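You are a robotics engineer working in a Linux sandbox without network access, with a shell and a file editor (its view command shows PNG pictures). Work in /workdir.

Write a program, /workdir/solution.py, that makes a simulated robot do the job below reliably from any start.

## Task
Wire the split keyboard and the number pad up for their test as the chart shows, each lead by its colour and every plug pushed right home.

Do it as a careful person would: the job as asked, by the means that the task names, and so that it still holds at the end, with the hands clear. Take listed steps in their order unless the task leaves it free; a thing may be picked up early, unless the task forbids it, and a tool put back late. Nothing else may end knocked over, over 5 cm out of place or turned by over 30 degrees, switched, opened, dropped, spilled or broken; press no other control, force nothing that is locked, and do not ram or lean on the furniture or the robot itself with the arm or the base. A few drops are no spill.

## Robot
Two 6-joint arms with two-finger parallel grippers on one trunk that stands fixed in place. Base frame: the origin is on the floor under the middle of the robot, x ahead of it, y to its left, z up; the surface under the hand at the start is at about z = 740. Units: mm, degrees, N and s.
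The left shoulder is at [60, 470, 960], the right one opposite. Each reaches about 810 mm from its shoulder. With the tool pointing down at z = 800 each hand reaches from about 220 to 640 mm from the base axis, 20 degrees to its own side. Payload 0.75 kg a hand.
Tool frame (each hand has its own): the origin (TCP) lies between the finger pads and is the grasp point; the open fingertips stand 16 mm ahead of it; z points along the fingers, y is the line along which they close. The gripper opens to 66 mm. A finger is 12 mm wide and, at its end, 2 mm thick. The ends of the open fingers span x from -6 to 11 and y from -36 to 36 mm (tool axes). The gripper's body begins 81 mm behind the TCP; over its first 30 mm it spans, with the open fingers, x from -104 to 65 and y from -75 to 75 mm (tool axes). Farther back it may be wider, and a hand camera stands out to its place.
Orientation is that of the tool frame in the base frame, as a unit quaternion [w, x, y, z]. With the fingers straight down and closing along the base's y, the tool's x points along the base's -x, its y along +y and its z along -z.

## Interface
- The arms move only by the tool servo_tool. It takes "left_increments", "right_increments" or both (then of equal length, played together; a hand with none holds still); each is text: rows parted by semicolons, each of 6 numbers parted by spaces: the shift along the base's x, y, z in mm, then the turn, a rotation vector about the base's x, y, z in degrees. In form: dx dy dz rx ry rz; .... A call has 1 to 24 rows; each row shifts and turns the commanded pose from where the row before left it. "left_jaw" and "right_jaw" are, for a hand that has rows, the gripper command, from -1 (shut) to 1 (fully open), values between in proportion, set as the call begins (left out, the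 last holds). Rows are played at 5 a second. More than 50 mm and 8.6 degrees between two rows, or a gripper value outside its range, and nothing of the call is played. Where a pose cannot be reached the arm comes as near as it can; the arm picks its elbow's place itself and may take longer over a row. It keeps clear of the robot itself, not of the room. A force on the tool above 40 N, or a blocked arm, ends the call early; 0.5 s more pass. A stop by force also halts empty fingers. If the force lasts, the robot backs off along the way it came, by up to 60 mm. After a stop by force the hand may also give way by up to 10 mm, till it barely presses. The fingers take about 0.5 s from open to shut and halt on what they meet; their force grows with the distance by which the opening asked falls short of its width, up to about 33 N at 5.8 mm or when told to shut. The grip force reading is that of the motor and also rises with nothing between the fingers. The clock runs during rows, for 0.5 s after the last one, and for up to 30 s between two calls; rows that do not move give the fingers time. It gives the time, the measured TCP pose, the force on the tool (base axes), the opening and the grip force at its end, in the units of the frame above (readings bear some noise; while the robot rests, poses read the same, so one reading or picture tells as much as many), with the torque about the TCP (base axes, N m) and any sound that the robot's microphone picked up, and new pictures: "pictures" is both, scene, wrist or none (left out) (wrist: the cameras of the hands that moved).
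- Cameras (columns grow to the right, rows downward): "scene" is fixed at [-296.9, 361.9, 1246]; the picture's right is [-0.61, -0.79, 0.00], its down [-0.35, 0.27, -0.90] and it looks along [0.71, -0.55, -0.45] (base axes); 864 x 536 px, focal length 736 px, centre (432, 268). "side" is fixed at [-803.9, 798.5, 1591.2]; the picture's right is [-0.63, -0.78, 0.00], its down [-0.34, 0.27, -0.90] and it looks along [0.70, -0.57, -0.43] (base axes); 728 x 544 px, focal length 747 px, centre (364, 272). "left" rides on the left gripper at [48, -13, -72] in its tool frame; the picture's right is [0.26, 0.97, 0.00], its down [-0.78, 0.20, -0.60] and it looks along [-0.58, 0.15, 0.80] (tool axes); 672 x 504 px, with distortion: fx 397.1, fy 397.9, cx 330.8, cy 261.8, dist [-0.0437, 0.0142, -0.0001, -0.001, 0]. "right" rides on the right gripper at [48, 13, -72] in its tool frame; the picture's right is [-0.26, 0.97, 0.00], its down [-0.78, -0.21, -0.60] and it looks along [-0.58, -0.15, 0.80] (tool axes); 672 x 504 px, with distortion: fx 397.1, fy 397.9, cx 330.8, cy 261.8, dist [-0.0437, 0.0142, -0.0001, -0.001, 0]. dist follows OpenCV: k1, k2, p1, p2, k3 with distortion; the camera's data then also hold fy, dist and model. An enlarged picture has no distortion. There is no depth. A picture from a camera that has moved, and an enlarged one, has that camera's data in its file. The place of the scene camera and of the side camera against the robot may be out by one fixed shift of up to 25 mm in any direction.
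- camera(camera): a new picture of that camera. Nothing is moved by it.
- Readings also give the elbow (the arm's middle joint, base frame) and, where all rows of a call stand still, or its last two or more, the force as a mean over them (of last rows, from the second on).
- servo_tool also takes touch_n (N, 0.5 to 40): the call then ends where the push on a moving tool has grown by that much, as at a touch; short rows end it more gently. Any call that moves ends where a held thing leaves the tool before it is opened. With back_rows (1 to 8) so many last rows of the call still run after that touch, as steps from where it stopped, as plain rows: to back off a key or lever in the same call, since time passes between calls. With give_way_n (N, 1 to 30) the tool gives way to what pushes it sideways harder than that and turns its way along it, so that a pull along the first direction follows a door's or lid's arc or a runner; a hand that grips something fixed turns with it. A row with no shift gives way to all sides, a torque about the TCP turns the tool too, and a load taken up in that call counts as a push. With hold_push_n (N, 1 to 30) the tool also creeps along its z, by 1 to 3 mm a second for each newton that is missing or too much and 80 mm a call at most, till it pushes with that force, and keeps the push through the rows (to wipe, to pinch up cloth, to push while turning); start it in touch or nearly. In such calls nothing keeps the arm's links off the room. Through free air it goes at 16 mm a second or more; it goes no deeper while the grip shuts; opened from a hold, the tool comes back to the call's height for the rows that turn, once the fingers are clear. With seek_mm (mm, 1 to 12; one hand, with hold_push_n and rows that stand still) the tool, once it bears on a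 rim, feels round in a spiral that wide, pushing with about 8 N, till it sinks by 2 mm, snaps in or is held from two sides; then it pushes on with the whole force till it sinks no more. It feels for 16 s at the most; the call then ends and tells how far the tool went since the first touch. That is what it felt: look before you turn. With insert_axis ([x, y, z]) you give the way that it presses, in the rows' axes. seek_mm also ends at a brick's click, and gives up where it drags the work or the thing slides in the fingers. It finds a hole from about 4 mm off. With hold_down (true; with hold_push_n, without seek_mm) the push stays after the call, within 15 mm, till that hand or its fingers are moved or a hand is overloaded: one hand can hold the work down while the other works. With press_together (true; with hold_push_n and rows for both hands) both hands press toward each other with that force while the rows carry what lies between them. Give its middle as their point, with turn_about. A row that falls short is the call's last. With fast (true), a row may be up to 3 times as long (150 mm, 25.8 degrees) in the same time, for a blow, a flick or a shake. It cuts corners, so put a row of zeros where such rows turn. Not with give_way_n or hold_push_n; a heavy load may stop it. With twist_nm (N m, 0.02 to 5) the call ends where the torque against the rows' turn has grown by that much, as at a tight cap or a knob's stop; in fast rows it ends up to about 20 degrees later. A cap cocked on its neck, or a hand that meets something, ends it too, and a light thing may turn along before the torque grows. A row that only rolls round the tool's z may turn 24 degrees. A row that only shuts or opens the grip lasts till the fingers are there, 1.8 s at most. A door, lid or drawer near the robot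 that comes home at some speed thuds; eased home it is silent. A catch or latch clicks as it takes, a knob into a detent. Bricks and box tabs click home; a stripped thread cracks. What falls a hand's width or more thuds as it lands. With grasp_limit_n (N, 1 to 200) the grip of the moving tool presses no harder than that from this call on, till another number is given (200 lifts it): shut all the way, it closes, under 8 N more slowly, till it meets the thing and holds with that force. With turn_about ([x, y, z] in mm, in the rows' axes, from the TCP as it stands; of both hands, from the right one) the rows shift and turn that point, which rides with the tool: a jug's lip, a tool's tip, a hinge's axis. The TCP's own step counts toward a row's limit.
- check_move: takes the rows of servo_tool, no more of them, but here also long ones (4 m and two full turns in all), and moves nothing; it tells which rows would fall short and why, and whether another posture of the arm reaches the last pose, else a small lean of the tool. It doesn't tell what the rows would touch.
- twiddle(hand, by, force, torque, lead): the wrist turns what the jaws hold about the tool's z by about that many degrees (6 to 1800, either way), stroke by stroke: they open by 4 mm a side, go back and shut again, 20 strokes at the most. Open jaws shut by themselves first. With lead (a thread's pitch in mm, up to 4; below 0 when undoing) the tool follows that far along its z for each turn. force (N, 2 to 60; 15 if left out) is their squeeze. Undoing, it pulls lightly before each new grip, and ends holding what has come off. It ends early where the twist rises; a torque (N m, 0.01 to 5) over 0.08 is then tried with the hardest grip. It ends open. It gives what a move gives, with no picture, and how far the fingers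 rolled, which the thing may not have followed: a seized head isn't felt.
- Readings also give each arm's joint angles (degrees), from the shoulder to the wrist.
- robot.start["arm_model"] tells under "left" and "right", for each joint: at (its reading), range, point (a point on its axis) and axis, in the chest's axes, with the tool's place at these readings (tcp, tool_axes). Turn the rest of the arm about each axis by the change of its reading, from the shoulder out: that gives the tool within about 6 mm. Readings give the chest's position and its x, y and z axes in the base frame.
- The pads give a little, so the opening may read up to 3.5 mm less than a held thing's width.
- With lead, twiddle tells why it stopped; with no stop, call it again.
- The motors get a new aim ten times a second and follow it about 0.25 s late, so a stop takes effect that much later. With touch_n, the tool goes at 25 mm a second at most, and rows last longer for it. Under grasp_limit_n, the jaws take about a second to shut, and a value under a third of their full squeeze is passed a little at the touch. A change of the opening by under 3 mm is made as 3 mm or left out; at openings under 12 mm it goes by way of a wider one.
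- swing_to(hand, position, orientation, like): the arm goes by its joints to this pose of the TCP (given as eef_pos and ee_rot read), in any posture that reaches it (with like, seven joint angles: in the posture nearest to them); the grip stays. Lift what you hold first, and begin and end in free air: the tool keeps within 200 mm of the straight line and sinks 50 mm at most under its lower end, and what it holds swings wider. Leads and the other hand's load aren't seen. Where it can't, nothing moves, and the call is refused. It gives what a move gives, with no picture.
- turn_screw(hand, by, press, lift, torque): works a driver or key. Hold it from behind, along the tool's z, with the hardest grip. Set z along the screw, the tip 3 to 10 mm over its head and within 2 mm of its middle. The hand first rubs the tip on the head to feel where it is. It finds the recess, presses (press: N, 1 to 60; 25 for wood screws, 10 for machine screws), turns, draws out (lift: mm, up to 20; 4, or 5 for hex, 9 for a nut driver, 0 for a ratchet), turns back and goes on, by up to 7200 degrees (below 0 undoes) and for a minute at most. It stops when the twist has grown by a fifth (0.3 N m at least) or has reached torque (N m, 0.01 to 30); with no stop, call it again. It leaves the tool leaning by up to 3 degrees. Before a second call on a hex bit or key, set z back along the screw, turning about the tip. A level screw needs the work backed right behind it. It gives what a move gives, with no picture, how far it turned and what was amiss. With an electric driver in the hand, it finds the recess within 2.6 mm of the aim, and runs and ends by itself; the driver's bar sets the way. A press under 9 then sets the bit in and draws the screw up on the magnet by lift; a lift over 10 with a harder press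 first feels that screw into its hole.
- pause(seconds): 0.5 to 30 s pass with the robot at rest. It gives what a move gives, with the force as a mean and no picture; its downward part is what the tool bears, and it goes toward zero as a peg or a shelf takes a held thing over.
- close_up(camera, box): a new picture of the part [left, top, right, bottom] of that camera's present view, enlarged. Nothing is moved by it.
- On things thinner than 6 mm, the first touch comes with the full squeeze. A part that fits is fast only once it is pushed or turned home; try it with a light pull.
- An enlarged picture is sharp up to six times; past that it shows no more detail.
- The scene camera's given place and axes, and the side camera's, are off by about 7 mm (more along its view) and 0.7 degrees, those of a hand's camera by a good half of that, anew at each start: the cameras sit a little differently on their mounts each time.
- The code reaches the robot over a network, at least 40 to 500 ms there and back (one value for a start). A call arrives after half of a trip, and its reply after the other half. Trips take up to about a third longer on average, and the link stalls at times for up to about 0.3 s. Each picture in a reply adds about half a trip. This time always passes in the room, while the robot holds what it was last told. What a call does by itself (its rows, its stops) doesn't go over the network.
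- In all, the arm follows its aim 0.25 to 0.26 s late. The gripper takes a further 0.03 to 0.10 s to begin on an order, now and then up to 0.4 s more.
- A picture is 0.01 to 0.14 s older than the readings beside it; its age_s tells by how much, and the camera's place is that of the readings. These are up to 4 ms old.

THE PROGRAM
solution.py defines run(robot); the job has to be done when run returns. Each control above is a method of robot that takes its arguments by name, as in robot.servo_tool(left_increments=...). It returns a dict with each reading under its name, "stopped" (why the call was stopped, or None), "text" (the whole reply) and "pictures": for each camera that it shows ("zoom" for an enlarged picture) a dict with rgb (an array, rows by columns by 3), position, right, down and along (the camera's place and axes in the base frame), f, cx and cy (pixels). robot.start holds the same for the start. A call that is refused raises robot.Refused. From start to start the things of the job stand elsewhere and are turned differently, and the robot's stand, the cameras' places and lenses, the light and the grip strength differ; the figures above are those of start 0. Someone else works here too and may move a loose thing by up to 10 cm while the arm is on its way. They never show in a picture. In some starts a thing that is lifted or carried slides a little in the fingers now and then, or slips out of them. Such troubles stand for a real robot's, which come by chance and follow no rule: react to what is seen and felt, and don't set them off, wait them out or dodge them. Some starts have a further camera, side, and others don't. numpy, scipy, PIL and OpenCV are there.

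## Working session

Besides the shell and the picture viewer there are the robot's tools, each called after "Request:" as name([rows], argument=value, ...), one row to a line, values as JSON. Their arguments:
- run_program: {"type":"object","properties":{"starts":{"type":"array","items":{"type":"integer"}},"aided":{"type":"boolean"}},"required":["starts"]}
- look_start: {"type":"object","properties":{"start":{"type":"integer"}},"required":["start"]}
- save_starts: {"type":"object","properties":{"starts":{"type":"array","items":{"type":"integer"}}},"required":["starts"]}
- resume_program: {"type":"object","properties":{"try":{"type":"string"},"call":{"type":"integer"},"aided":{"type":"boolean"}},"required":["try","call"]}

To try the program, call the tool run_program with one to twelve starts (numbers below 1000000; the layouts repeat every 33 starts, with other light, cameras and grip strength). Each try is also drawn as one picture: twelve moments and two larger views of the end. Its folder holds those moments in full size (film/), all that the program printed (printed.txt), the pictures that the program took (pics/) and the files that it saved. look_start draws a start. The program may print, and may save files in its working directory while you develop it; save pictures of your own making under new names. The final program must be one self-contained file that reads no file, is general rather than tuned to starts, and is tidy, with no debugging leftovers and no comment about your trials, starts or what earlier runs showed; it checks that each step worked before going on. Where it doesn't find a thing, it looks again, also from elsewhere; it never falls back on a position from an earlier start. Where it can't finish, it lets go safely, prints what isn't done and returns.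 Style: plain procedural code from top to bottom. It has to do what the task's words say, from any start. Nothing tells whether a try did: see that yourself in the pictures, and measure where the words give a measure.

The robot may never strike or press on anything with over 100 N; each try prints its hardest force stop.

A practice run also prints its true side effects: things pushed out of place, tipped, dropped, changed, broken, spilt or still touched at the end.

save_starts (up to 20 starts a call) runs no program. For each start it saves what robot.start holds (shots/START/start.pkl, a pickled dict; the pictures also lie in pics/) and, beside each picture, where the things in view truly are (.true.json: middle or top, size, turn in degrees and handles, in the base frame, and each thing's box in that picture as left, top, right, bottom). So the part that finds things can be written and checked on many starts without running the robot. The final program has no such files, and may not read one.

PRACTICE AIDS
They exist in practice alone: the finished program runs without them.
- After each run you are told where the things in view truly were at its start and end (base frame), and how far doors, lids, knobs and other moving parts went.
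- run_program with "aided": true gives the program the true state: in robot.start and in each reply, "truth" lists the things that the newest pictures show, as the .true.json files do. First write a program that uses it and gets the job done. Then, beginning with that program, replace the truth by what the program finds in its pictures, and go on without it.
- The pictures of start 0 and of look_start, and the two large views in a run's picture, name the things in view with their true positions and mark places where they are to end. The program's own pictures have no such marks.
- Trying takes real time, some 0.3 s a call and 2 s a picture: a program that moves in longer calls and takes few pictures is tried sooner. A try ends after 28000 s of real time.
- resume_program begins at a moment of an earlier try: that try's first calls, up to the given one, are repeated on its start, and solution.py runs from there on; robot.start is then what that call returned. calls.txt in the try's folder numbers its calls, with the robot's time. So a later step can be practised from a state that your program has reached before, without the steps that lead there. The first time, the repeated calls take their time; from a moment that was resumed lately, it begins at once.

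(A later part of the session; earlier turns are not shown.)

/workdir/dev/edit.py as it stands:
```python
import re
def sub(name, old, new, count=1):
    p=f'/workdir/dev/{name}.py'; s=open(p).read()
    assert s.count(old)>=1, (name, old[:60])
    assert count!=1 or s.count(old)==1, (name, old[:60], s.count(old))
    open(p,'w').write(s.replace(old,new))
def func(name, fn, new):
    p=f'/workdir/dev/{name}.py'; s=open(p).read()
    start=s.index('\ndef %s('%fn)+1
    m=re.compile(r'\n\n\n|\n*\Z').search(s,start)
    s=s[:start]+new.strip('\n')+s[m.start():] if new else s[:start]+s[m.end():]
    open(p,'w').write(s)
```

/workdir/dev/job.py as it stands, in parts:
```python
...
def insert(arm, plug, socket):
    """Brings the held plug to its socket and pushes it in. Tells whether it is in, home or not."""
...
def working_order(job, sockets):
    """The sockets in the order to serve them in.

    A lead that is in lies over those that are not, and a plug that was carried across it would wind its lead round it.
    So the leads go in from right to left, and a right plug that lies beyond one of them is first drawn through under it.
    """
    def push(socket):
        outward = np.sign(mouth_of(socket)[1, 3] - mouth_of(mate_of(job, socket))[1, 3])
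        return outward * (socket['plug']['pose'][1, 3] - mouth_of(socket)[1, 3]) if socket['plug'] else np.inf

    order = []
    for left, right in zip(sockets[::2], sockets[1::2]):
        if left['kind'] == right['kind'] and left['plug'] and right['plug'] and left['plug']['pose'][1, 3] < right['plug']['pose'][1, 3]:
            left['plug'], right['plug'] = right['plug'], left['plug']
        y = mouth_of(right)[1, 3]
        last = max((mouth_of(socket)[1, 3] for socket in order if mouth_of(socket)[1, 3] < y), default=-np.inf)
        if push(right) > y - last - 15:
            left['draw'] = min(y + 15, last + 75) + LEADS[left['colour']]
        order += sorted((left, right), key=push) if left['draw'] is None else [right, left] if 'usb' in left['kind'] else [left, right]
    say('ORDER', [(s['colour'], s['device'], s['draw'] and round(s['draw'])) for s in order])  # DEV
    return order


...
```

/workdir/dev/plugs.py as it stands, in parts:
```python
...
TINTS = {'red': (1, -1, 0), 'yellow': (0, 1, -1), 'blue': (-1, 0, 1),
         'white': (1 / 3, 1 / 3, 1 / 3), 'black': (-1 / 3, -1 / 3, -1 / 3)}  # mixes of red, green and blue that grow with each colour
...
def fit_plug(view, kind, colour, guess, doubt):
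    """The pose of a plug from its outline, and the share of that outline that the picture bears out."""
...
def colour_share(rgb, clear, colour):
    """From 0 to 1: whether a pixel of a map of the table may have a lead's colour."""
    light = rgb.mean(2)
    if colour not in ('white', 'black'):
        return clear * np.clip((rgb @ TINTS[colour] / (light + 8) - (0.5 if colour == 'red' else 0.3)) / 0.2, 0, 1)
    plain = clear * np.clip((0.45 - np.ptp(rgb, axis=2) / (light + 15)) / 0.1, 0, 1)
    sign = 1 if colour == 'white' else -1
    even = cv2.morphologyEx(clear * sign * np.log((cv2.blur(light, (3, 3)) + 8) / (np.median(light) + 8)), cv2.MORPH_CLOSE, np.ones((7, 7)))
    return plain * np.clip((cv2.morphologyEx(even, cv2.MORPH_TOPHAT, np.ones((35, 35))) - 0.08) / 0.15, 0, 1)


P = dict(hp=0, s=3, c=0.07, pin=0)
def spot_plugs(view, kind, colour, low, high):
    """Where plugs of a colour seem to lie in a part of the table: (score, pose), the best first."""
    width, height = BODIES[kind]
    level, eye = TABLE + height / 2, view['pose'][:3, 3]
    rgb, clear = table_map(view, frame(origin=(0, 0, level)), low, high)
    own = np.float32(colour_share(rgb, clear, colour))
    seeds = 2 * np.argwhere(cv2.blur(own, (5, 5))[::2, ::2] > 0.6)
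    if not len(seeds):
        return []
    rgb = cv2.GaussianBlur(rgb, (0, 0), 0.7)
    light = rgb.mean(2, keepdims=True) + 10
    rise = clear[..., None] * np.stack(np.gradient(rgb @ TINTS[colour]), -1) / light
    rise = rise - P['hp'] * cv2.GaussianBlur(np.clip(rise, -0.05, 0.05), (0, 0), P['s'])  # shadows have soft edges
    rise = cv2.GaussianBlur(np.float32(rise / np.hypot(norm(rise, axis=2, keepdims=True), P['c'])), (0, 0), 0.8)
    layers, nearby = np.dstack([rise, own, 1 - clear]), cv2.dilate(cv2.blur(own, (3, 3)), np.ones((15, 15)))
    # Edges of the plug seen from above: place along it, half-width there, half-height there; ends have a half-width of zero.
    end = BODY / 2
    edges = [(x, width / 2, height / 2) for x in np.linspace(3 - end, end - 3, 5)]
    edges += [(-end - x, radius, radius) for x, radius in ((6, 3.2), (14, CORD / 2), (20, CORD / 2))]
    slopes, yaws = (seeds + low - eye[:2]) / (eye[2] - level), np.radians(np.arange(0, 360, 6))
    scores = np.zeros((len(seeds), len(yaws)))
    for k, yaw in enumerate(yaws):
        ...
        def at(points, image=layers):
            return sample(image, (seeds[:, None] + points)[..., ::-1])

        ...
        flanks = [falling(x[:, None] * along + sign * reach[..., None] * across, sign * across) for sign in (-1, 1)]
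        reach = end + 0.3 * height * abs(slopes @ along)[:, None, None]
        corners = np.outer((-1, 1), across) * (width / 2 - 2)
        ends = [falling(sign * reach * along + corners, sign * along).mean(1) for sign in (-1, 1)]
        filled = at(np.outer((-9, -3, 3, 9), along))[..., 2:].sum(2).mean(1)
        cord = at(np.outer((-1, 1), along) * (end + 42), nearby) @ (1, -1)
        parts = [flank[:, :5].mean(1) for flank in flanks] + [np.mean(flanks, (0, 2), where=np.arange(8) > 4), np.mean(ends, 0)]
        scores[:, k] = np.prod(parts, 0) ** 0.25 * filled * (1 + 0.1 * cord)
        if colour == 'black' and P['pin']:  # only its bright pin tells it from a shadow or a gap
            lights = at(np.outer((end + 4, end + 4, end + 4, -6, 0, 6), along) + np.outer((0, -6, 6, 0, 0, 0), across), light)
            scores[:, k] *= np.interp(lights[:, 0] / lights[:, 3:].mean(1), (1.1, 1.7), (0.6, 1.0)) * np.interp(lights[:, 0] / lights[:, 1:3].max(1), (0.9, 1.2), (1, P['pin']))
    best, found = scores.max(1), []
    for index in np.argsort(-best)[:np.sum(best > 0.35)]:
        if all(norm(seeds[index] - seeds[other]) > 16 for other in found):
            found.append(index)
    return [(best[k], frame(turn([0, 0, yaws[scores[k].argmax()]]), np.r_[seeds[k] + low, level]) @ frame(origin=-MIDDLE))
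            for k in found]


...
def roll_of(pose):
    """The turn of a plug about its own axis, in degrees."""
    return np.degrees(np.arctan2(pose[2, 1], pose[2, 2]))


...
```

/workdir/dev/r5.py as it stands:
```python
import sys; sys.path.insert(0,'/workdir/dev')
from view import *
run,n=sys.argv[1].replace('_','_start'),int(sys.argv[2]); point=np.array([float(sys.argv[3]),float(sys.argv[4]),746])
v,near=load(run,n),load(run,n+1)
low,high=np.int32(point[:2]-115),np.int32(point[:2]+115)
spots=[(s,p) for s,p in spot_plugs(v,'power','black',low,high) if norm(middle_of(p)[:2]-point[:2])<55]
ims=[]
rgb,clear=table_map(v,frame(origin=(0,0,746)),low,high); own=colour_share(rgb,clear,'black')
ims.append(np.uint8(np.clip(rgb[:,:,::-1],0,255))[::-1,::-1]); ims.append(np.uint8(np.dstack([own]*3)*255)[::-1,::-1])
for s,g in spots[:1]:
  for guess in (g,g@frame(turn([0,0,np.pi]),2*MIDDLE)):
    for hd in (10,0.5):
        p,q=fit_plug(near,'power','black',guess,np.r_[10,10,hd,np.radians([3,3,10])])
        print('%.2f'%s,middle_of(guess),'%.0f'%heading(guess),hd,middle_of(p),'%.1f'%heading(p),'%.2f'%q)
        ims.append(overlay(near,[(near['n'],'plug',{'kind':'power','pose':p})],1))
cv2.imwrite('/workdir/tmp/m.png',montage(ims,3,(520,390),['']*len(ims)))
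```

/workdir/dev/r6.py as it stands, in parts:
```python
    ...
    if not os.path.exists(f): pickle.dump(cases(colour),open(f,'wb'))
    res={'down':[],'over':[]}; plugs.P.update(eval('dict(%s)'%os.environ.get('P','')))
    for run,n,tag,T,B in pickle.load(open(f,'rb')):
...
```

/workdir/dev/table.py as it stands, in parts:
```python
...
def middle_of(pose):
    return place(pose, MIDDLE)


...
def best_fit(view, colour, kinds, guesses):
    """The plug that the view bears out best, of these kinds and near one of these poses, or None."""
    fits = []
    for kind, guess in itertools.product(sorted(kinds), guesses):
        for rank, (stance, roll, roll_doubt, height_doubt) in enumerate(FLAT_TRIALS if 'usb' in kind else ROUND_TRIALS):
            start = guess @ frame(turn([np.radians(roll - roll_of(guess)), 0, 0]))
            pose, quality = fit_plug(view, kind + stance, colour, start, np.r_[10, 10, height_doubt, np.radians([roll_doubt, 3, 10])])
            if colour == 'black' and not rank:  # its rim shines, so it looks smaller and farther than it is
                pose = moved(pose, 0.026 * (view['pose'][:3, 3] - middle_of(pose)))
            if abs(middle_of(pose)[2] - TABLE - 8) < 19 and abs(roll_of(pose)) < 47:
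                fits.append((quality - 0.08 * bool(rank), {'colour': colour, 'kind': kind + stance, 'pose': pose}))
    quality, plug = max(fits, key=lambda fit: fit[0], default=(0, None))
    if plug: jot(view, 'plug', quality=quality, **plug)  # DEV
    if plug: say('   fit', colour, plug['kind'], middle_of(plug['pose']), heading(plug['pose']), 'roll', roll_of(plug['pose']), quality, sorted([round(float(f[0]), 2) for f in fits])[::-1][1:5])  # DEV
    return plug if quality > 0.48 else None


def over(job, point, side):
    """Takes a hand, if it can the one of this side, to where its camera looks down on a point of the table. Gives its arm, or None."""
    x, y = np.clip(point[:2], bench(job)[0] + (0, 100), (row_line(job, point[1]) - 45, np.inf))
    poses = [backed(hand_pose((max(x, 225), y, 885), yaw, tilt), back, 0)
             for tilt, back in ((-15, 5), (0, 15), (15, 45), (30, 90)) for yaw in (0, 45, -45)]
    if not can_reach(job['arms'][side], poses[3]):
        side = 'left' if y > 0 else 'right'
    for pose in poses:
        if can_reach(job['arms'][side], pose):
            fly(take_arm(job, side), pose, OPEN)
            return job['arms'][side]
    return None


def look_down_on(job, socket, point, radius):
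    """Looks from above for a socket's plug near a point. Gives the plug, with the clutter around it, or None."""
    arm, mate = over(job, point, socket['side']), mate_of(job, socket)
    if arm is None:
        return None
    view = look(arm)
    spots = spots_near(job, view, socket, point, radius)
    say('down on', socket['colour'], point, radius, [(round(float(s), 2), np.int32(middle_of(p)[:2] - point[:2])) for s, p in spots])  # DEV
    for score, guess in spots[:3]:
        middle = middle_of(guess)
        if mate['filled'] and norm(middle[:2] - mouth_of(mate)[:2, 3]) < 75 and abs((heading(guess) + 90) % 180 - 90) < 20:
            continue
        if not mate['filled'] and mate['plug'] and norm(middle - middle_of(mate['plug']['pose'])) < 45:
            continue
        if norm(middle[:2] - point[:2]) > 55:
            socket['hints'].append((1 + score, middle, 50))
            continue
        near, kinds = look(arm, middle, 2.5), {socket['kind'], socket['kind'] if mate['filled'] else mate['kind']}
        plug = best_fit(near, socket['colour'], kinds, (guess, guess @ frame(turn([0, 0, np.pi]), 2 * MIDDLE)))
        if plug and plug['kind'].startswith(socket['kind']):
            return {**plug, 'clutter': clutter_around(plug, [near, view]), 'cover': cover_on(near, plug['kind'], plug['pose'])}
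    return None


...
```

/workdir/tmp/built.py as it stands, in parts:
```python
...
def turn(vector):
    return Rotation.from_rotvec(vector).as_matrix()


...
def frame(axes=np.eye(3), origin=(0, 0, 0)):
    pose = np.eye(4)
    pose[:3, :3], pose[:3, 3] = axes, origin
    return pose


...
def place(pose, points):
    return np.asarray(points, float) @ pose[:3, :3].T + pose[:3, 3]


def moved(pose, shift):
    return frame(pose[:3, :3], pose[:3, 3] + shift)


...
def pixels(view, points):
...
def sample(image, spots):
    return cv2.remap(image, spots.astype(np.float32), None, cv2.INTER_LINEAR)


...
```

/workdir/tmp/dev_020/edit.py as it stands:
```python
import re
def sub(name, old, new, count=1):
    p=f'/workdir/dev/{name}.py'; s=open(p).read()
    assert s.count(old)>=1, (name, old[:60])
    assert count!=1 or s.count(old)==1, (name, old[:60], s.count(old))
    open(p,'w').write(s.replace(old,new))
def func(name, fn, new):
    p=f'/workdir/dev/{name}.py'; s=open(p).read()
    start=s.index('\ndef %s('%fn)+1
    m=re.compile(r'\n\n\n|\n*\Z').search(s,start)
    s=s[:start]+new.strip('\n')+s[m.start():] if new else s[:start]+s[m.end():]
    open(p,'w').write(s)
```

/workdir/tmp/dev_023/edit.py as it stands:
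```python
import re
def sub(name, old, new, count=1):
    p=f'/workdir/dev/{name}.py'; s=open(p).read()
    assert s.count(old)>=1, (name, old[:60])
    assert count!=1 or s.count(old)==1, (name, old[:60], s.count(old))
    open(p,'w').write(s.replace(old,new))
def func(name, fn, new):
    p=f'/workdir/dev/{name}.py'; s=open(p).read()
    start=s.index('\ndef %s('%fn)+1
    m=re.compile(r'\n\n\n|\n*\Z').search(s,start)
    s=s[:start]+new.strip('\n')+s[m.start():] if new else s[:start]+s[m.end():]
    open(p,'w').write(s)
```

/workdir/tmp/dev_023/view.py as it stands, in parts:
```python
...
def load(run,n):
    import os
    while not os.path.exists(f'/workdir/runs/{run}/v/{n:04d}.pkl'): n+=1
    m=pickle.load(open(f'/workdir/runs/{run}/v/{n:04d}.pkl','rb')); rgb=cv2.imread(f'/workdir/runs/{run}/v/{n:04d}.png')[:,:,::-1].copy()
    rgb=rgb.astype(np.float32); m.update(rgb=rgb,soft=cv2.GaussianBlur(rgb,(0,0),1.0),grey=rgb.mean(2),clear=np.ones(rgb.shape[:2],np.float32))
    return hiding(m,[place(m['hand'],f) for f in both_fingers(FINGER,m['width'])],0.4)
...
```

```bash
cd /workdir/dev; cat > /tmp/e1.py <<'EOF'
from edit import *
sub('plugs', "P = dict(hp=0, s=3, c=0.07, pin=0)\n", "")
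sub('plugs', "    light = rgb.mean(2, keepdims=True) + 10\n    rise = clear[..., None] * np.stack(np.gradient(rgb @ TINTS[colour]), -1) / light\n",
 "    light = rgb.mean(2)\n    rise = np.stack(np.gradient(rgb @ TINTS[colour]), -1) * (clear / (light + 10))[..., None]\n")
sub('plugs', "    rise = rise - P['hp'] * cv2.GaussianBlur(np.clip(rise, -0.05, 0.05), (0, 0), P['s'])  # shadows have soft edges\n",
 "    rise -= cv2.GaussianBlur(np.clip(rise, -0.05, 0.05), (0, 0), 3)  # shadows have soft edges\n")
sub('plugs', "P['c']", "0.05")
sub('plugs', """        if colour == 'black' and P['pin']:  # only its bright pin tells it from a shadow or a gap
            lights = at(np.outer((end + 4, end + 4, end + 4, -6, 0, 6), along) + np.outer((0, -6, 6, 0, 0, 0), across), light)
            scores[:, k] *= np.interp(lights[:, 0] / lights[:, 3:].mean(1), (1.1, 1.7), (0.6, 1.0)) * np.interp(lights[:, 0] / lights[:, 1:3].max(1), (0.9, 1.2), (1, P['pin']))
""", """        if colour == 'black':  # only its bright pin tells it from a shadow or a gap
            lights = at(np.outer((end + 4, end + 4, end + 4, -6, 0, 6), along) + np.outer((0, -6, 6, 0, 0, 0), across), light) + 10
            scores[:, k] *= np.interp(lights[:, 0] / lights[:, 3:].mean(1), (1.1, 1.7), (0.6, 1))
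            scores[:, k] *= np.interp(lights[:, 0] / lights[:, 1:3].max(1), (0.9, 1.2), (1, 1.2))
""")
sub('plugs', "np.sum(best > 0.35)", "np.sum(best > 0.3)")
EOF
PYTHONPATH=. python /tmp/e1.py; sed -i "s/; plugs.P.update(eval('dict(%s)'%os.environ.get('P','')))//" r6.py; cd ..; python dev/r6.py black v; python dev/r5.py 029_4 109 483 -122
```

```text
022_start1 183 down [ 266 -234  746] 0.00 99.0 0 [0.34 0.34 0.33]
022_start1 213 down [ 266 -234  746] 0.00 99.0 0 [0.38]
022_start19 78 over [ 349 -217  746] 0.40 3.2 3 [0.39 0.37 0.35]
022_start3 105 over [ 360 -109  746] 0.35 3.2 -10 [0.38 0.37 0.36]
022_start31 106 down [ 336 -177  746] 0.39 2.0 2 [0.33]
022_start31 167 down [ 342 -271  746] 0.44 2.0 -7 [0.34]
023_start11 77 over [ 388 -262  746] 0.38 5.0 1 [0.4  0.36 0.33]
023_start11 79 over [ 388 -262  746] 0.38 5.0 1 [0.4  0.38 0.33]
023_start32 89 over [ 246 -116  746] 0.39 3.2 0 [0.41 0.4  0.36]
023_start32 94 over [ 246 -116  746] 0.00 99.0 0 [0.47 0.42 0.41]
023_start4 103 down [ 489 -130  746] 0.38 6.4 4 [0.48 0.36 0.32]
023_start4 395 down [ 480 -137  746] 0.42 8.1 0 [0.46 0.33]
029_start12 165 down [ 332 -510  746] 0.36 10.8 -4 [0.38 0.31]
029_start14 76 over [ 462 -241  746] 0.42 6.1 -179 [0.46 0.42 0.4 ]
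029_start14 78 over [ 462 -241  746] 0.35 12.6 -173 [0.37 0.36 0.35]
029_start14 97 over [ 462 -241  746] 0.42 5.7 19 [0.52 0.43 0.42]
029_start14 106 over [ 462 -241  746] 0.37 8.0 25 [0.45 0.43 0.42]
029_start14 178 down [ 462 -240  746] 0.49 6.7 0 [0.51 0.4  0.34]
029_start14 187 down [ 462 -240  746] 0.47 6.7 0 [0.48 0.43 0.33]
029_start14 211 down [ 463 -238  746] 0.48 6.4 0 [0.51 0.36 0.36]
029_start17 83 over [ 459 -228  746] 0.40 3.2 178 [0.37 0.37 0.35]
029_start17 85 over [ 459 -228  746] 0.39 9.4 -170 [0.38 0.36 0.32]
029_start17 116 down [ 459 -228  746] 0.44 9.2 -2 [0.38]
029_start17 130 down [ 459 -228  746] 0.42 17.8 154 [0.41 0.37 0.31]
029_start17 135 down [ 459 -228  746] 0.39 0.0 -176 [0.33 0.31]
029_start4 109 down [ 489 -130  746] 0.34 8.9 -2 [0.48 0.44 0.31]
029_start4 344 down [ 488 -147  746] 0.41 9.5 -1 [0.41 0.38 0.31]
029_start4 882 down [ 446 -154  747] 0.44 8.5 -2 [0.37 0.33 0.31]
down 134 score pct [0.41 0.51 0.66] false [0.38 0.46 0.5 ] missed 2 beaten 9 by3 1 reversed 6.0
over 94 score pct [0.38 0.47 0.77] false [0.4  0.46 0.51] missed 1 beaten 9 by3 4 reversed 4.0
0.38 [ 492.   -115.    745.93] 78 10 [ 490.52 -114.81  749.45] 75.2 0.16
0.38 [ 492.   -115.    745.93] 78 0.5 [ 491.18 -114.64  745.94] 75.2 0.14
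0.38 [ 492.   -115.    745.93] -102 10 [ 491.83 -113.83  744.31] -103.3 0.15
0.38 [ 492.   -115.    745.93] -102 0.5 [ 491.53 -113.86  745.93] -103.3 0.16
```

View /workdir/tmp/m.png

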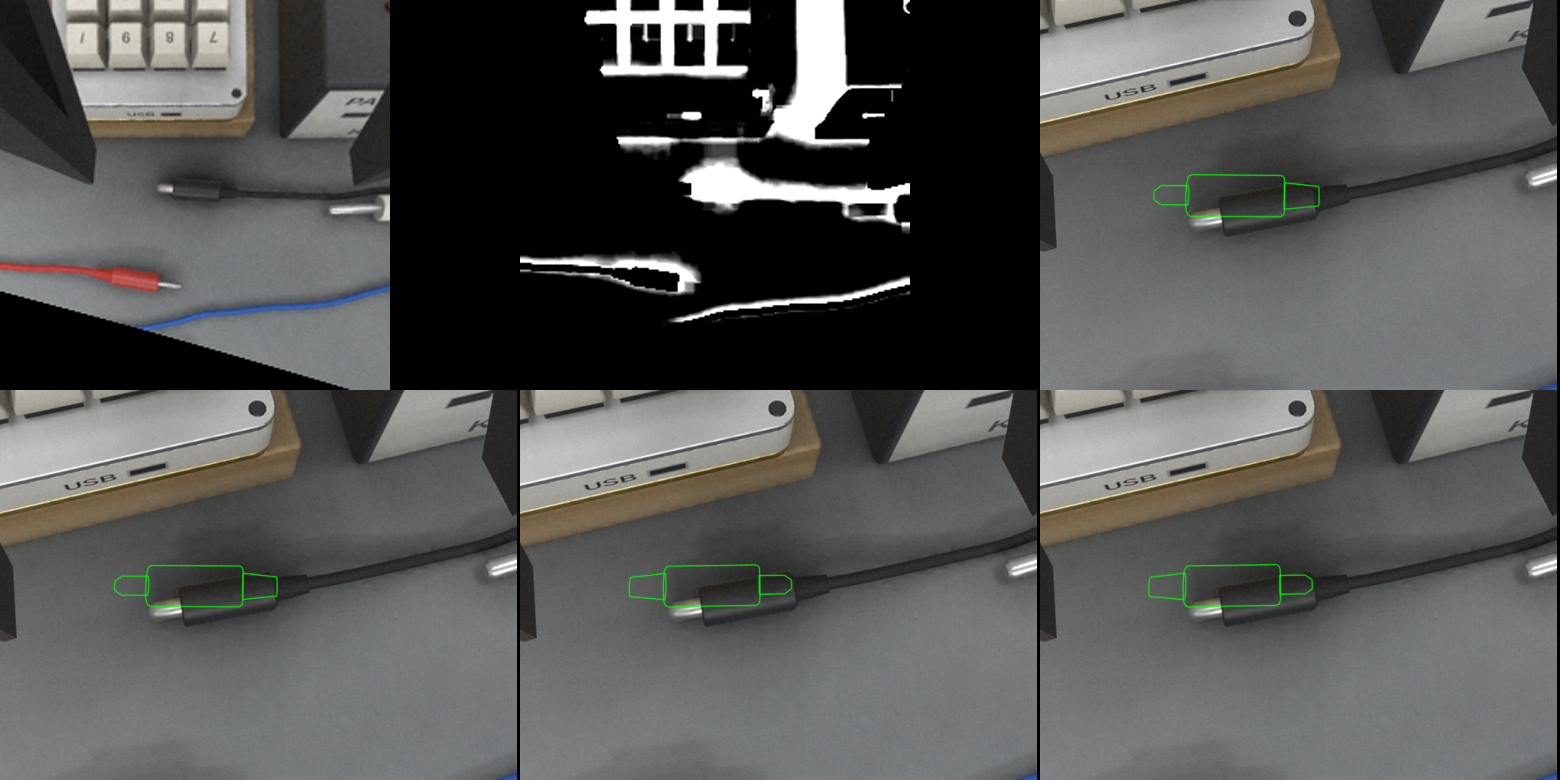

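```bash
cd /workdir; cat > dev/r7.py <<'EOF'
"""benchmark: wide view + enlarged view pairs, black"""
import sys,glob,re,os,time; sys.path.insert(0,'/workdir/dev')
from view import *
import table, hooks
table.jot=lambda *a,**k:None; table.say=lambda *a,**k:None
colour=sys.argv[1]
for run,n,tag,T,B in pickle.load(open('/workdir/tmp/cases_%s.pkl'%colour,'rb')):
    if tag!='down' or not os.path.exists('/workdir/runs/%s/v/%04d.pkl'%(run,n+1)): continue
    v,near=load(run,n),load(run,n+1)
    if near['focal'][0]<600: continue
    kind=' '.join(T[0]['name'].split()[1:-1])
    low,high=np.clip(v['hand'][:2,3]+np.outer((-1,1),(1,1))*190,*(B+[(-50,0),(70,50)]))
    for s,g in spot_plugs(v,kind,colour,np.int32(low),np.int32(high))[:4]:
        px=pixels(near,middle_of(g)); 
        if not (100<px[0]<near['grey'].shape[1]-100 and 80<px[1]<near['grey'].shape[0]-80): continue
        d=min(norm(middle_of(g)[:2]-t['centre'][:2]) for t in T)
        t0=time.time()
        p=best_fit(near,colour,{kind},(g,g@frame(turn([0,0,np.pi]),2*MIDDLE)))
        if p and d<20: continue
        qs=[]
        for a,b,c in itertools.product((-9,0,9),(-3.5,3.5),(-8,8)):
          for flip in (0,180):
            start=g@frame(turn([0,0,np.radians(c+flip)]),MIDDLE+(a,b,0))@frame(origin=-MIDDLE)
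            qs.append(fit_plug(near,kind,colour,start,np.r_[10,10,10,np.radians([3,3,10])])[1])
        print(run,n,'%.2f d=%.0f'%(s,d),'first',p is not None,np.round(sorted(qs)[::-1][:6],2),'%.1fs'%(time.time()-t0))
EOF
python dev/r7.py black
```

```text
022_start1 115 0.44 d=40 first False [0.29 0.28 0.28 0.22 0.21 0.18] 0.6s
022_start1 144 0.34 d=25 first False [0.31 0.3  0.29 0.27 0.25 0.24] 0.5s
022_start1 196 0.35 d=46 first False [0.22 0.21 0.19 0.18 0.17 0.17] 0.5s
022_start15 115 0.30 d=25 first False [0.5  0.47 0.39 0.3  0.29 0.28] 0.5s
022_start15 182 0.32 d=23 first False [0.52 0.36 0.25 0.24 0.22 0.22] 0.6s
022_start15 202 0.38 d=23 first False [0.43 0.36 0.28 0.26 0.25 0.24] 0.6s
022_start16 108 0.42 d=24 first False [0.34 0.29 0.27 0.24 0.24 0.24] 0.5s
022_start16 120 0.38 d=22 first False [0.43 0.43 0.39 0.23 0.22 0.22] 0.6s
022_start16 130 0.36 d=124 first False [0.4  0.35 0.35 0.32 0.32 0.3 ] 0.6s
022_start16 130 0.31 d=92 first False [0.33 0.32 0.23 0.18 0.17 0.16] 0.5s
022_start16 151 0.35 d=32 first False [0.25 0.23 0.23 0.22 0.21 0.21] 0.6s
022_start16 189 0.34 d=15 first False [0.35 0.3  0.27 0.24 0.19 0.18] 0.6s
022_start19 121 0.33 d=20 first False [0.62 0.49 0.39 0.25 0.23 0.22] 0.5s
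022_start19 148 0.33 d=30 first False [0.29 0.28 0.25 0.25 0.24 0.23] 0.6s
022_start19 189 0.36 d=24 first False [0.31 0.26 0.24 0.22 0.21 0.21] 0.6s
022_start3 107 0.34 d=31 first False [0.33 0.31 0.3  0.26 0.25 0.25] 0.6s
022_start3 117 0.35 d=21 first False [0.3  0.26 0.26 0.21 0.21 0.21] 0.6s
022_start3 167 0.39 d=29 first False [0.31 0.23 0.22 0.21 0.2  0.2 ] 0.6s
022_start31 118 0.36 d=11 first False [0.61 0.53 0.38 0.34 0.23 0.23] 0.6s
022_start31 169 0.31 d=119 first False [0.14 0.13 0.12 0.11 0.1  0.1 ] 0.6s
023_start11 110 0.31 d=21 first False [0.31 0.28 0.27 0.26 0.25 0.25] 0.6s
023_start11 116 0.37 d=16 first False [0.62 0.5  0.26 0.25 0.22 0.22] 0.6s
023_start11 122 0.34 d=27 first False [0.29 0.28 0.26 0.25 0.24 0.23] 0.6s
023_start11 169 0.35 d=28 first False [0.32 0.29 0.28 0.27 0.27 0.27] 0.6s
023_start12 118 0.36 d=29 first False [0.34 0.34 0.29 0.27 0.27 0.25] 0.5s
023_start12 127 0.43 d=20 first False [0.37 0.31 0.29 0.26 0.22 0.21] 0.6s
023_start12 127 0.42 d=42 first False [0.29 0.29 0.28 0.27 0.26 0.26] 0.6s
023_start12 155 0.84 d=4 first False [0.74 0.67 0.66 0.52 0.45 0.43] 0.5s
023_start12 155 0.41 d=19 first False [0.39 0.34 0.25 0.25 0.24 0.24] 0.6s
023_start12 170 0.35 d=171 first False [0.33 0.3  0.25 0.16 0.15 0.13] 0.5s
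023_start12 170 0.33 d=205 first False [0.36 0.32 0.31 0.3  0.29 0.26] 0.6s
023_start12 212 0.31 d=235 first False [0.32 0.31 0.25 0.23 0.23 0.18] 0.5s
023_start12 219 0.33 d=25 first False [0.26 0.25 0.23 0.22 0.2  0.19] 0.6s
023_start12 238 0.34 d=21 first False [0.28 0.26 0.25 0.25 0.23 0.22] 0.5s
023_start12 701 0.38 d=28 first False [0.29 0.24 0.24 0.21 0.2  0.19] 0.6s
023_start12 701 0.31 d=46 first False [0.35 0.34 0.28 0.27 0.24 0.23] 0.6s
023_start21 104 0.35 d=26 first False [0.25 0.23 0.23 0.23 0.21 0.21] 0.6s
023_start21 124 0.38 d=32 first False [0.3  0.27 0.26 0.25 0.25 0.25] 0.6s
023_start21 133 0.36 d=23 first False [0.44 0.39 0.26 0.24 0.24 0.24] 0.6s
023_start21 175 0.34 d=27 first False [0.32 0.31 0.28 0.24 0.22 0.22] 0.6s
023_start26 109 0.32 d=33 first False [0.32 0.31 0.28 0.28 0.25 0.25] 0.6s
023_start26 118 0.39 d=11 first False [0.65 0.5  0.33 0.33 0.23 0.23] 0.6s
023_start26 144 0.43 d=47 first False [0.24 0.23 0.21 0.2  0.18 0.18] 0.6s
023_start26 181 0.38 d=22 first False [0.33 0.31 0.3  0.27 0.26 0.24] 0.5s
023_start26 202 0.35 d=22 first False [0.31 0.26 0.25 0.23 0.23 0.23] 0.6s
023_start30 121 0.34 d=30 first False [0.31 0.29 0.29 0.25 0.24 0.24] 0.5s
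023_start30 130 0.33 d=16 first False [0.43 0.26 0.23 0.22 0.21 0.19] 0.6s
023_start30 160 0.37 d=12 first False [0.59 0.48 0.36 0.23 0.21 0.21] 0.6s
023_start30 205 0.31 d=69 first False [0.3  0.29 0.25 0.24 0.23 0.18] 0.6s
023_start30 212 0.35 d=30 first False [0.32 0.3  0.27 0.26 0.21 0.21] 0.5s
023_start30 230 0.34 d=25 first False [0.26 0.22 0.2  0.19 0.19 0.18] 0.6s
023_start32 119 0.39 d=26 first False [0.3  0.27 0.27 0.26 0.25 0.25] 0.6s
023_start32 222 0.35 d=26 first False [0.28 0.27 0.27 0.26 0.26 0.24] 0.5s
023_start32 241 0.35 d=23 first False [0.32 0.3  0.29 0.27 0.27 0.26] 0.6s
023_start32 241 0.35 d=43 first False [0.32 0.32 0.31 0.31 0.3  0.3 ] 0.6s
023_start32 283 0.44 d=34 first False [0.3  0.29 0.27 0.27 0.27 0.26] 0.5s
023_start32 302 0.42 d=33 first False [0.3  0.3  0.29 0.28 0.28 0.28] 0.6s
023_start32 302 0.33 d=50 first False [0.32 0.31 0.31 0.3  0.3  0.3 ] 0.6s
023_start4 103 0.32 d=50 first False [0.18 0.16 0.16 0.15 0.14 0.14] 0.6s
023_start4 114 0.30 d=22 first False [0.28 0.28 0.26 0.25 0.23 0.23] 0.6s
023_start4 164 0.42 d=21 first False [0.35 0.34 0.32 0.31 0.28 0.26] 0.6s
023_start4 179 0.39 d=109 first False [0.35 0.35 0.35 0.3  0.3  0.29] 0.6s
023_start4 271 0.41 d=31 first False [0.35 0.31 0.31 0.29 0.28 0.26] 0.6s
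023_start4 395 0.46 d=76 first False [0.63 0.62 0.4  0.31 0.31 0.3 ] 0.6s
023_start4 395 0.33 d=56 first False [0.29 0.23 0.23 0.23 0.21 0.19] 0.6s
023_start6 110 0.32 d=63 first False [0.33 0.32 0.32 0.31 0.3  0.27] 0.6s
023_start6 120 0.34 d=20 first False [0.23 0.22 0.22 0.22 0.21 0.2 ] 0.6s
023_start6 126 0.35 d=16 first False [0.64 0.45 0.25 0.22 0.22 0.21] 0.6s
023_start6 166 0.33 d=36 first False [0.29 0.29 0.27 0.26 0.18 0.16] 0.6s
029_start12 114 0.35 d=26 first False [0.36 0.25 0.24 0.21 0.2  0.2 ] 0.6s
029_start12 123 0.49 d=45 first False [0.36 0.33 0.32 0.29 0.29 0.27] 0.6s
029_start12 123 0.42 d=27 first False [0.32 0.27 0.26 0.25 0.24 0.22] 0.6s
029_start12 132 0.47 d=43 first False [0.32 0.31 0.29 0.28 0.27 0.27] 0.6s
029_start12 132 0.42 d=27 first False [0.31 0.29 0.27 0.25 0.24 0.23] 0.6s
029_start12 151 0.72 d=5 first False [0.74 0.69 0.66 0.59 0.46 0.46] 0.6s
029_start12 151 0.37 d=16 first False [0.48 0.41 0.36 0.3  0.27 0.24] 0.6s
029_start12 165 0.38 d=175 first False [0.33 0.33 0.27 0.26 0.26 0.16] 0.6s
029_start12 165 0.31 d=207 first False [0.43 0.43 0.42 0.36 0.31 0.3 ] 0.6s
029_start12 216 0.34 d=29 first False [0.29 0.25 0.22 0.21 0.2  0.18] 0.6s
029_start14 99 0.42 d=193 first False [0.22 0.21 0.2  0.19 0.19 0.18] 0.6s
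029_start14 99 0.42 d=172 first False [0.3  0.29 0.28 0.28 0.26 0.25] 0.6s
029_start14 110 0.39 d=25 first False [0.44 0.32 0.28 0.24 0.23 0.23] 0.6s
029_start14 110 0.31 d=23 first False [0.41 0.27 0.26 0.25 0.24 0.23] 0.6s
029_start14 131 0.34 d=19 first False [0.69 0.45 0.28 0.22 0.2  0.2 ] 0.6s
029_start14 146 0.43 d=193 first False [0.21 0.2  0.19 0.19 0.18 0.18] 0.6s
029_start14 146 0.38 d=176 first False [0.3  0.26 0.23 0.22 0.22 0.22] 0.6s
029_start14 153 0.33 d=206 first False [0.18 0.14 0.13 0.13 0.13 0.13] 0.6s
029_start14 153 0.33 d=163 first False [0.27 0.27 0.24 0.23 0.23 0.22] 0.6s
029_start14 153 0.33 d=194 first False [0.3  0.3  0.28 0.25 0.25 0.24] 0.6s
029_start14 153 0.33 d=181 first False [0.17 0.15 0.15 0.12 0.12 0.11] 0.6s
029_start14 167 0.40 d=28 first False [0.35 0.32 0.32 0.29 0.26 0.22] 0.6s
029_start14 178 0.40 d=23 first True [0.43 0.42 0.4  0.39 0.38 0.37] 0.6s
029_start14 178 0.36 d=17 first False [0.41 0.4  0.34 0.31 0.28 0.26] 0.6s
029_start14 187 0.43 d=23 first False [0.43 0.42 0.41 0.38 0.38 0.37] 0.6s
029_start14 187 0.40 d=19 first False [0.41 0.36 0.32 0.3  0.3  0.28] 0.6s
029_start14 198 0.35 d=18 first False [0.55 0.42 0.37 0.35 0.33 0.32] 0.6s
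029_start14 198 0.32 d=17 first False [0.36 0.35 0.33 0.33 0.33 0.28] 0.6s
029_start14 211 0.36 d=25 first False [0.43 0.39 0.38 0.35 0.33 0.31] 0.6s
029_start14 211 0.36 d=20 first False [0.45 0.25 0.24 0.23 0.22 0.21] 0.6s
029_start14 218 0.44 d=170 first False [0.32 0.31 0.27 0.26 0.21 0.21] 0.6s
029_start14 218 0.39 d=186 first False [0.25 0.2  0.2  0.2  0.2  0.19] 0.6s
029_start14 259 0.40 d=19 first False [0.18 0.18 0.16 0.15 0.15 0.14] 0.6s
029_start14 301 0.34 d=18 first False [0.6  0.47 0.28 0.27 0.26 0.25] 0.7s
029_start17 116 0.38 d=25 first False [0.3  0.28 0.24 0.23 0.22 0.21] 0.6s
029_start17 135 0.39 d=0 first False [0.37 0.37 0.35 0.34 0.28 0.27] 0.6s
029_start17 135 0.33 d=21 first False [0.42 0.32 0.25 0.24 0.22 0.22] 0.6s
029_start17 135 0.31 d=20 first False [0.35 0.32 0.31 0.28 0.26 0.26] 0.6s
029_start17 135 0.31 d=18 first False [0.8  0.52 0.38 0.25 0.22 0.22] 0.6s
029_start17 151 0.34 d=18 first False [0.32 0.27 0.26 0.25 0.24 0.23] 0.6s
029_start17 179 0.36 d=26 first False [0.49 0.37 0.36 0.29 0.27 0.27] 0.6s
029_start17 204 0.34 d=22 first False [0.43 0.4  0.4  0.2  0.19 0.19] 0.6s
029_start17 248 0.38 d=189 first False [0.23 0.23 0.22 0.22 0.21 0.21] 0.6s
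029_start17 248 0.37 d=198 first False [0.3  0.3  0.26 0.26 0.25 0.25] 0.6s
029_start17 257 0.36 d=23 first False [0.25 0.22 0.19 0.19 0.18 0.17] 0.6s
029_start17 290 0.35 d=27 first False [0.27 0.26 0.24 0.24 0.22 0.19] 0.6s
029_start2 102 0.37 d=30 first False [0.34 0.31 0.31 0.31 0.28 0.27] 0.6s
029_start2 114 0.35 d=28 first False [0.29 0.29 0.26 0.25 0.24 0.23] 0.7s
029_start2 114 0.33 d=46 first False [0.35 0.34 0.32 0.32 0.31 0.26] 0.7s
029_start2 148 0.40 d=19 first False [0.38 0.35 0.27 0.26 0.25 0.23] 0.6s
029_start2 224 0.33 d=21 first False [0.27 0.25 0.23 0.23 0.21 0.21] 0.6s
029_start29 118 0.35 d=29 first False [0.31 0.31 0.27 0.27 0.25 0.25] 0.7s
029_start29 124 0.31 d=18 first False [0.32 0.28 0.26 0.26 0.25 0.24] 0.7s
029_start29 165 0.36 d=19 first False [0.49 0.42 0.29 0.27 0.26 0.25] 0.7s
029_start29 185 0.30 d=20 first False [0.56 0.49 0.3  0.29 0.27 0.25] 0.7s
029_start4 145 0.42 d=21 first False [0.27 0.23 0.22 0.2  0.2  0.2 ] 0.6s
029_start4 177 0.36 d=112 first False [0.26 0.25 0.22 0.2  0.19 0.18] 0.6s
029_start4 344 0.38 d=76 first False [0.31 0.27 0.26 0.24 0.22 0.21] 0.6s
029_start6 110 0.34 d=60 first False [0.35 0.33 0.32 0.3  0.17 0.16] 0.6s
029_start6 120 0.35 d=16 first False [0.47 0.26 0.24 0.22 0.21 0.21] 0.6s
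029_start6 126 0.35 d=18 first False [0.25 0.25 0.25 0.22 0.22 0.21] 0.6s
029_start6 163 0.32 d=37 first False [0.34 0.28 0.2  0.17 0.17 0.16] 0.6s
029_start8 118 0.37 d=18 first False [0.28 0.26 0.26 0.24 0.23 0.23] 0.6s
029_start8 127 0.34 d=26 first False [0.42 0.3  0.27 0.25 0.23 0.22] 0.6s
029_start8 173 0.36 d=25 first False [0.3  0.3  0.29 0.29 0.27 0.27] 0.6s
```

```bash
cd /workdir; grep -n -A8 '#150 ' runs/029_start12/out.txt | cut -c1-220 | head -30; python dev/view.py 029_12:151,152 029_17:135,136 029_14:178,179 3 500
```

```text
194:    #150 r 17 at [ 334.55 -508.51  884.41] aim [-3.75  0.27 -4.22] F [ 1. -1.  3.] w 65.90  t193/212
195-down on black [ 340.   -508.38  748.76] 130 [(0.66, array([-3, -1], dtype=int32)), (0.47, array([ 97, -29], dtype=int32)), (0.47, array([-9, 24], dtype=int32)), (0.45, array([107, -67], dtype=int32)), (0.4, array([93
196-   fit black power [ 336.01 -510.46  746.09] -79.23 roll 24.47 0.27 [0.12]
197-   fit black power [ 332.11 -483.13  743.06] 86.38 roll -0.75 0.15 [0.15, 0.07, 0.06]
198-    #154 r 4 at [ 422.64 -535.92  884.23] aim [ 0.89 -4.33  1.42] F [-8.  2.  0.] w 65.90  t195/215
199-down on black [ 437.   -538.    745.93] 50 [(0.42, array([ 0, -6], dtype=int32)), (0.37, array([ 10, -36], dtype=int32))]
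200-   fit black power [ 434.66 -543.44  750.33] -61.32 roll -0.13 0.08 [0.08, 0.01, -0.02]
201-   fit black power [ 443.69 -572.55  750.36] 102.98 roll 0.90 0.28 [0.18, 0.13, 0.11]
202-    #158 r 7 at [ 273.72 -469.75 1002.91] aim [-4.34  1.12 -2.47] F [ 6. -2.  2.] w 65.90  t198/219
```

View /workdir/tmp/m.png

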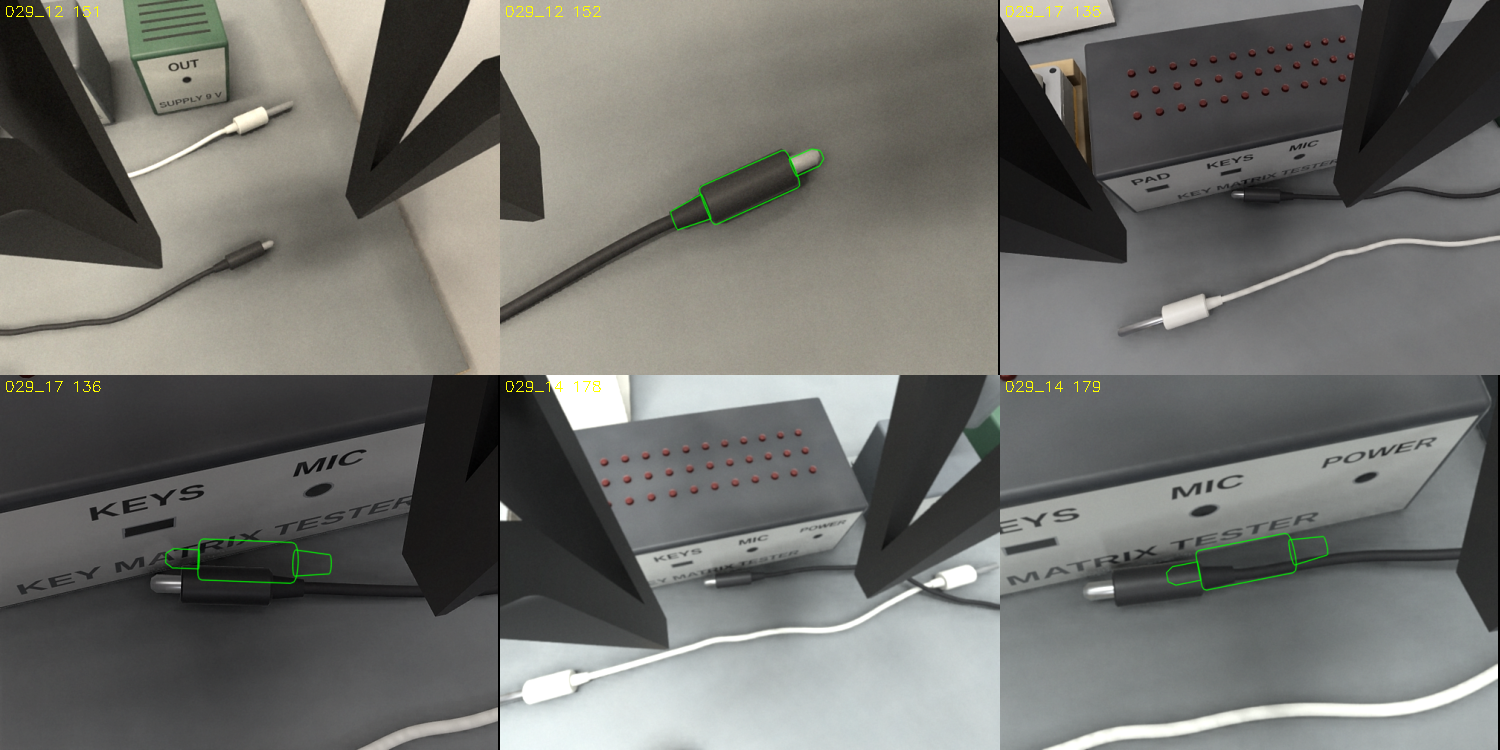

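```bash
cd /workdir; cat > dev/r8.py <<'EOF'
import sys; sys.path.insert(0,'/workdir/dev')
from view import *
colour='black'; rows=[]
for run,n,tag,T,B in pickle.load(open('/workdir/tmp/cases_%s.pkl'%colour,'rb')):
    if tag!='down': continue
    v,near=load(run,n),load(run,n+1)
    if near['focal'][0]<600 or near['n']!=n+1: continue
    low,high=np.clip(v['hand'][:2,3]+np.outer((-1,1),(1,1))*190,*(B+[(-50,0),(70,50)]))
    for s,g in spot_plugs(v,'power',colour,np.int32(low),np.int32(high))[:1]:
        px=pixels(near,middle_of(g)); 
        if not (100<px[0]<near['grey'].shape[1]-100 and 80<px[1]<near['grey'].shape[0]-80) or s<0.55: continue
        r=[]
        for rd in (3,0.1):
            p,q=fit_plug(near,'power',colour,g,np.r_[10,10,10,np.radians([rd,3,10])])
            pin=sample(near['soft'].mean(2),pixels(near,place(p,[[(x,0,0) for x in (2,3.5,5,6.5,8)]]))).mean()
            body=sample(near['soft'].mean(2),pixels(near,place(p,[[(x,0,0) for x in (-4,-8,-12,-16,-20)]]))).mean()
            r+=[middle_of(p)[2]-746,roll_of(p),q,(pin+10)/(body+10)]
        rows.append(r)
        if abs(r[0]+2)>12 or r[2]<0.5: print(run,n,np.round(r,2))
print(np.percentile(rows,[2,10,50,90,98],axis=0).round(2))
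EOF
python dev/r8.py
```

```text
022_start16 120 [15.81 -0.28  0.69  2.07 15.81 -0.04  0.69  2.07]
023_start12 127 [ 3.19 -1.59  0.47  2.08  2.4   0.14  0.48  2.08]
023_start12 155 [16.65 -0.18  0.66  2.01 16.72  0.1   0.67  2.  ]
023_start30 160 [10.22  1.32  0.62  1.75 10.05 -0.02  0.61  1.75]
023_start32 119 [16.39 -0.22  0.69  1.77 16.37  0.01  0.69  1.78]
029_start12 151 [16.1  -0.71  0.66  2.03 15.99  0.08  0.66  2.03]
029_start2 114 [10.93  0.46  0.61  1.53 10.22  0.32  0.61  1.54]
[[ -7.57 -11.99   0.62   1.77  -9.37  -0.08   0.61   1.77]
 [ -5.1   -8.68   0.7    2.02  -6.86  -0.05   0.69   2.02]
 [ -2.45  -0.33   0.79   2.3   -4.63  -0.     0.77   2.31]
 [  2.56   7.64   0.85   3.04  -1.37   0.08   0.82   3.11]
 [ 16.16   9.82   0.88   3.25  16.07   0.11   0.85   3.22]]
```

```bash
cd /workdir/dev; cat > /tmp/e2.py <<'EOF'
from edit import *
sub('table', """            if colour == 'black' and not rank:  # its rim shines, so it looks smaller and farther than it is
                pose = moved(pose, 0.026 * (view['pose'][:3, 3] - middle_of(pose)))
            if abs(middle_of(pose)[2] - TABLE - 8) < 19 and abs(roll_of(pose)) < 47:
""", """            if colour == 'black':  # its rim shines, so it looks smaller and farther than it is; a shadow has no bright pin
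                pose = moved(pose, 0.026 * (not rank) * (view['pose'][:3, 3] - middle_of(pose)))
                pin, body = sample(view['grey'], pixels(view, place(pose, np.linspace([(2, 0, 0), (-4, 0, 0)], [(8, 0, 0), (-20, 0, 0)], 9)))).mean(0)
                quality *= np.interp((pin + 10) / (body + 10), (1.1, 1.5), (0.5, 1))
            if abs(middle_of(pose)[2] - TABLE - 11) < 22 and abs(roll_of(pose)) < 47:
""")
sub('table', """def over(job, point, side):""", """def poses_near(pose, unsure):
    \"\"\"A plug's pose both ways round and, if it is unsure, also shifted and turned a little.\"\"\"
    steps = [(0, 0, 0)] + list(itertools.product((-9, 0, 9), (-3.5, 3.5), (-8, 8))) * int(unsure)
    return [pose @ frame(turn([0, 0, np.radians(yaw + about)]), MIDDLE + (along, across, 0)) @ frame(origin=-MIDDLE)
            for along, across, yaw in steps for about in (0, 180)]


def over(job, point, side):""")
sub('table', "(guess, guess @ frame(turn([0, 0, np.pi]), 2 * MIDDLE)))", "poses_near(guess, score < 0.6))")
sub('job', """        if left['kind'] == right['kind'] and left['plug'] and right['plug'] and left['plug']['pose'][1, 3] < right['plug']['pose'][1, 3]:
""", """        pointing = [end['plug']['pose'][1, 0] if end['plug'] else 0 for end in (left, right)]
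        if left['kind'] == right['kind'] and pointing[0] < pointing[1]:
""")
EOF
PYTHONPATH=. python /tmp/e2.py; cd ..; cat dev/d19.py | head -30
```

```text
import json,glob,numpy as np
for k in range(33):
    T={}
    for d in glob.glob('/workdir/shots/*'):
        if int(d.split('/')[-1])%33!=k: continue
        for f in glob.glob(d+'/pics/*.true.json')+glob.glob(d+'/*.true.json'):
            j=json.load(open(f)); j=j if isinstance(j,list) else j.get('things',j)
            for t in j:
                c=t.get('centre',t.get('middle',t.get('top')))
                T.setdefault(t['name'],set()).add((round(c[0]),round(c[1]),round(t.get('yaw',0))))
    def get(w): return sorted({p for n,s in T.items() if all(x in n for x in w.split()) for p in s},key=lambda p:-p[1])
    if k==0: print(T.keys())
    lh=get('left keyboard'); pad=get('number pad'); rh=get('right keyboard')
    ref=lh[0] if lh else (pad[0][0],pad[0][1]+127) if pad else (rh[0][0],rh[0][1]-147)
    x0=min((420,470,520,570),key=lambda x:abs(ref[0]-45-x)); y0=min((-230,-280),key=lambda y:abs(ref[1]-305-y))
    f=lambda ps:' '.join('%4d/%-4d'%(x0-p[0],p[1]-y0) for p in (ps[:1]+ps[-1:] if len(ps)>1 and ps[0][1]-ps[-1][1]>100 else ps[:1])).ljust(19)
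    print('%2d'%k,x0,y0,'RH',' '.join('%3d/%3d/%3d'%(x0+52-p[0],p[1]-y0,p[2]) for p in rh[:1]).ljust(11),*[c[0]+f(get(c+' plug')) for c in ('red','blue','yellow','white','black')])
```

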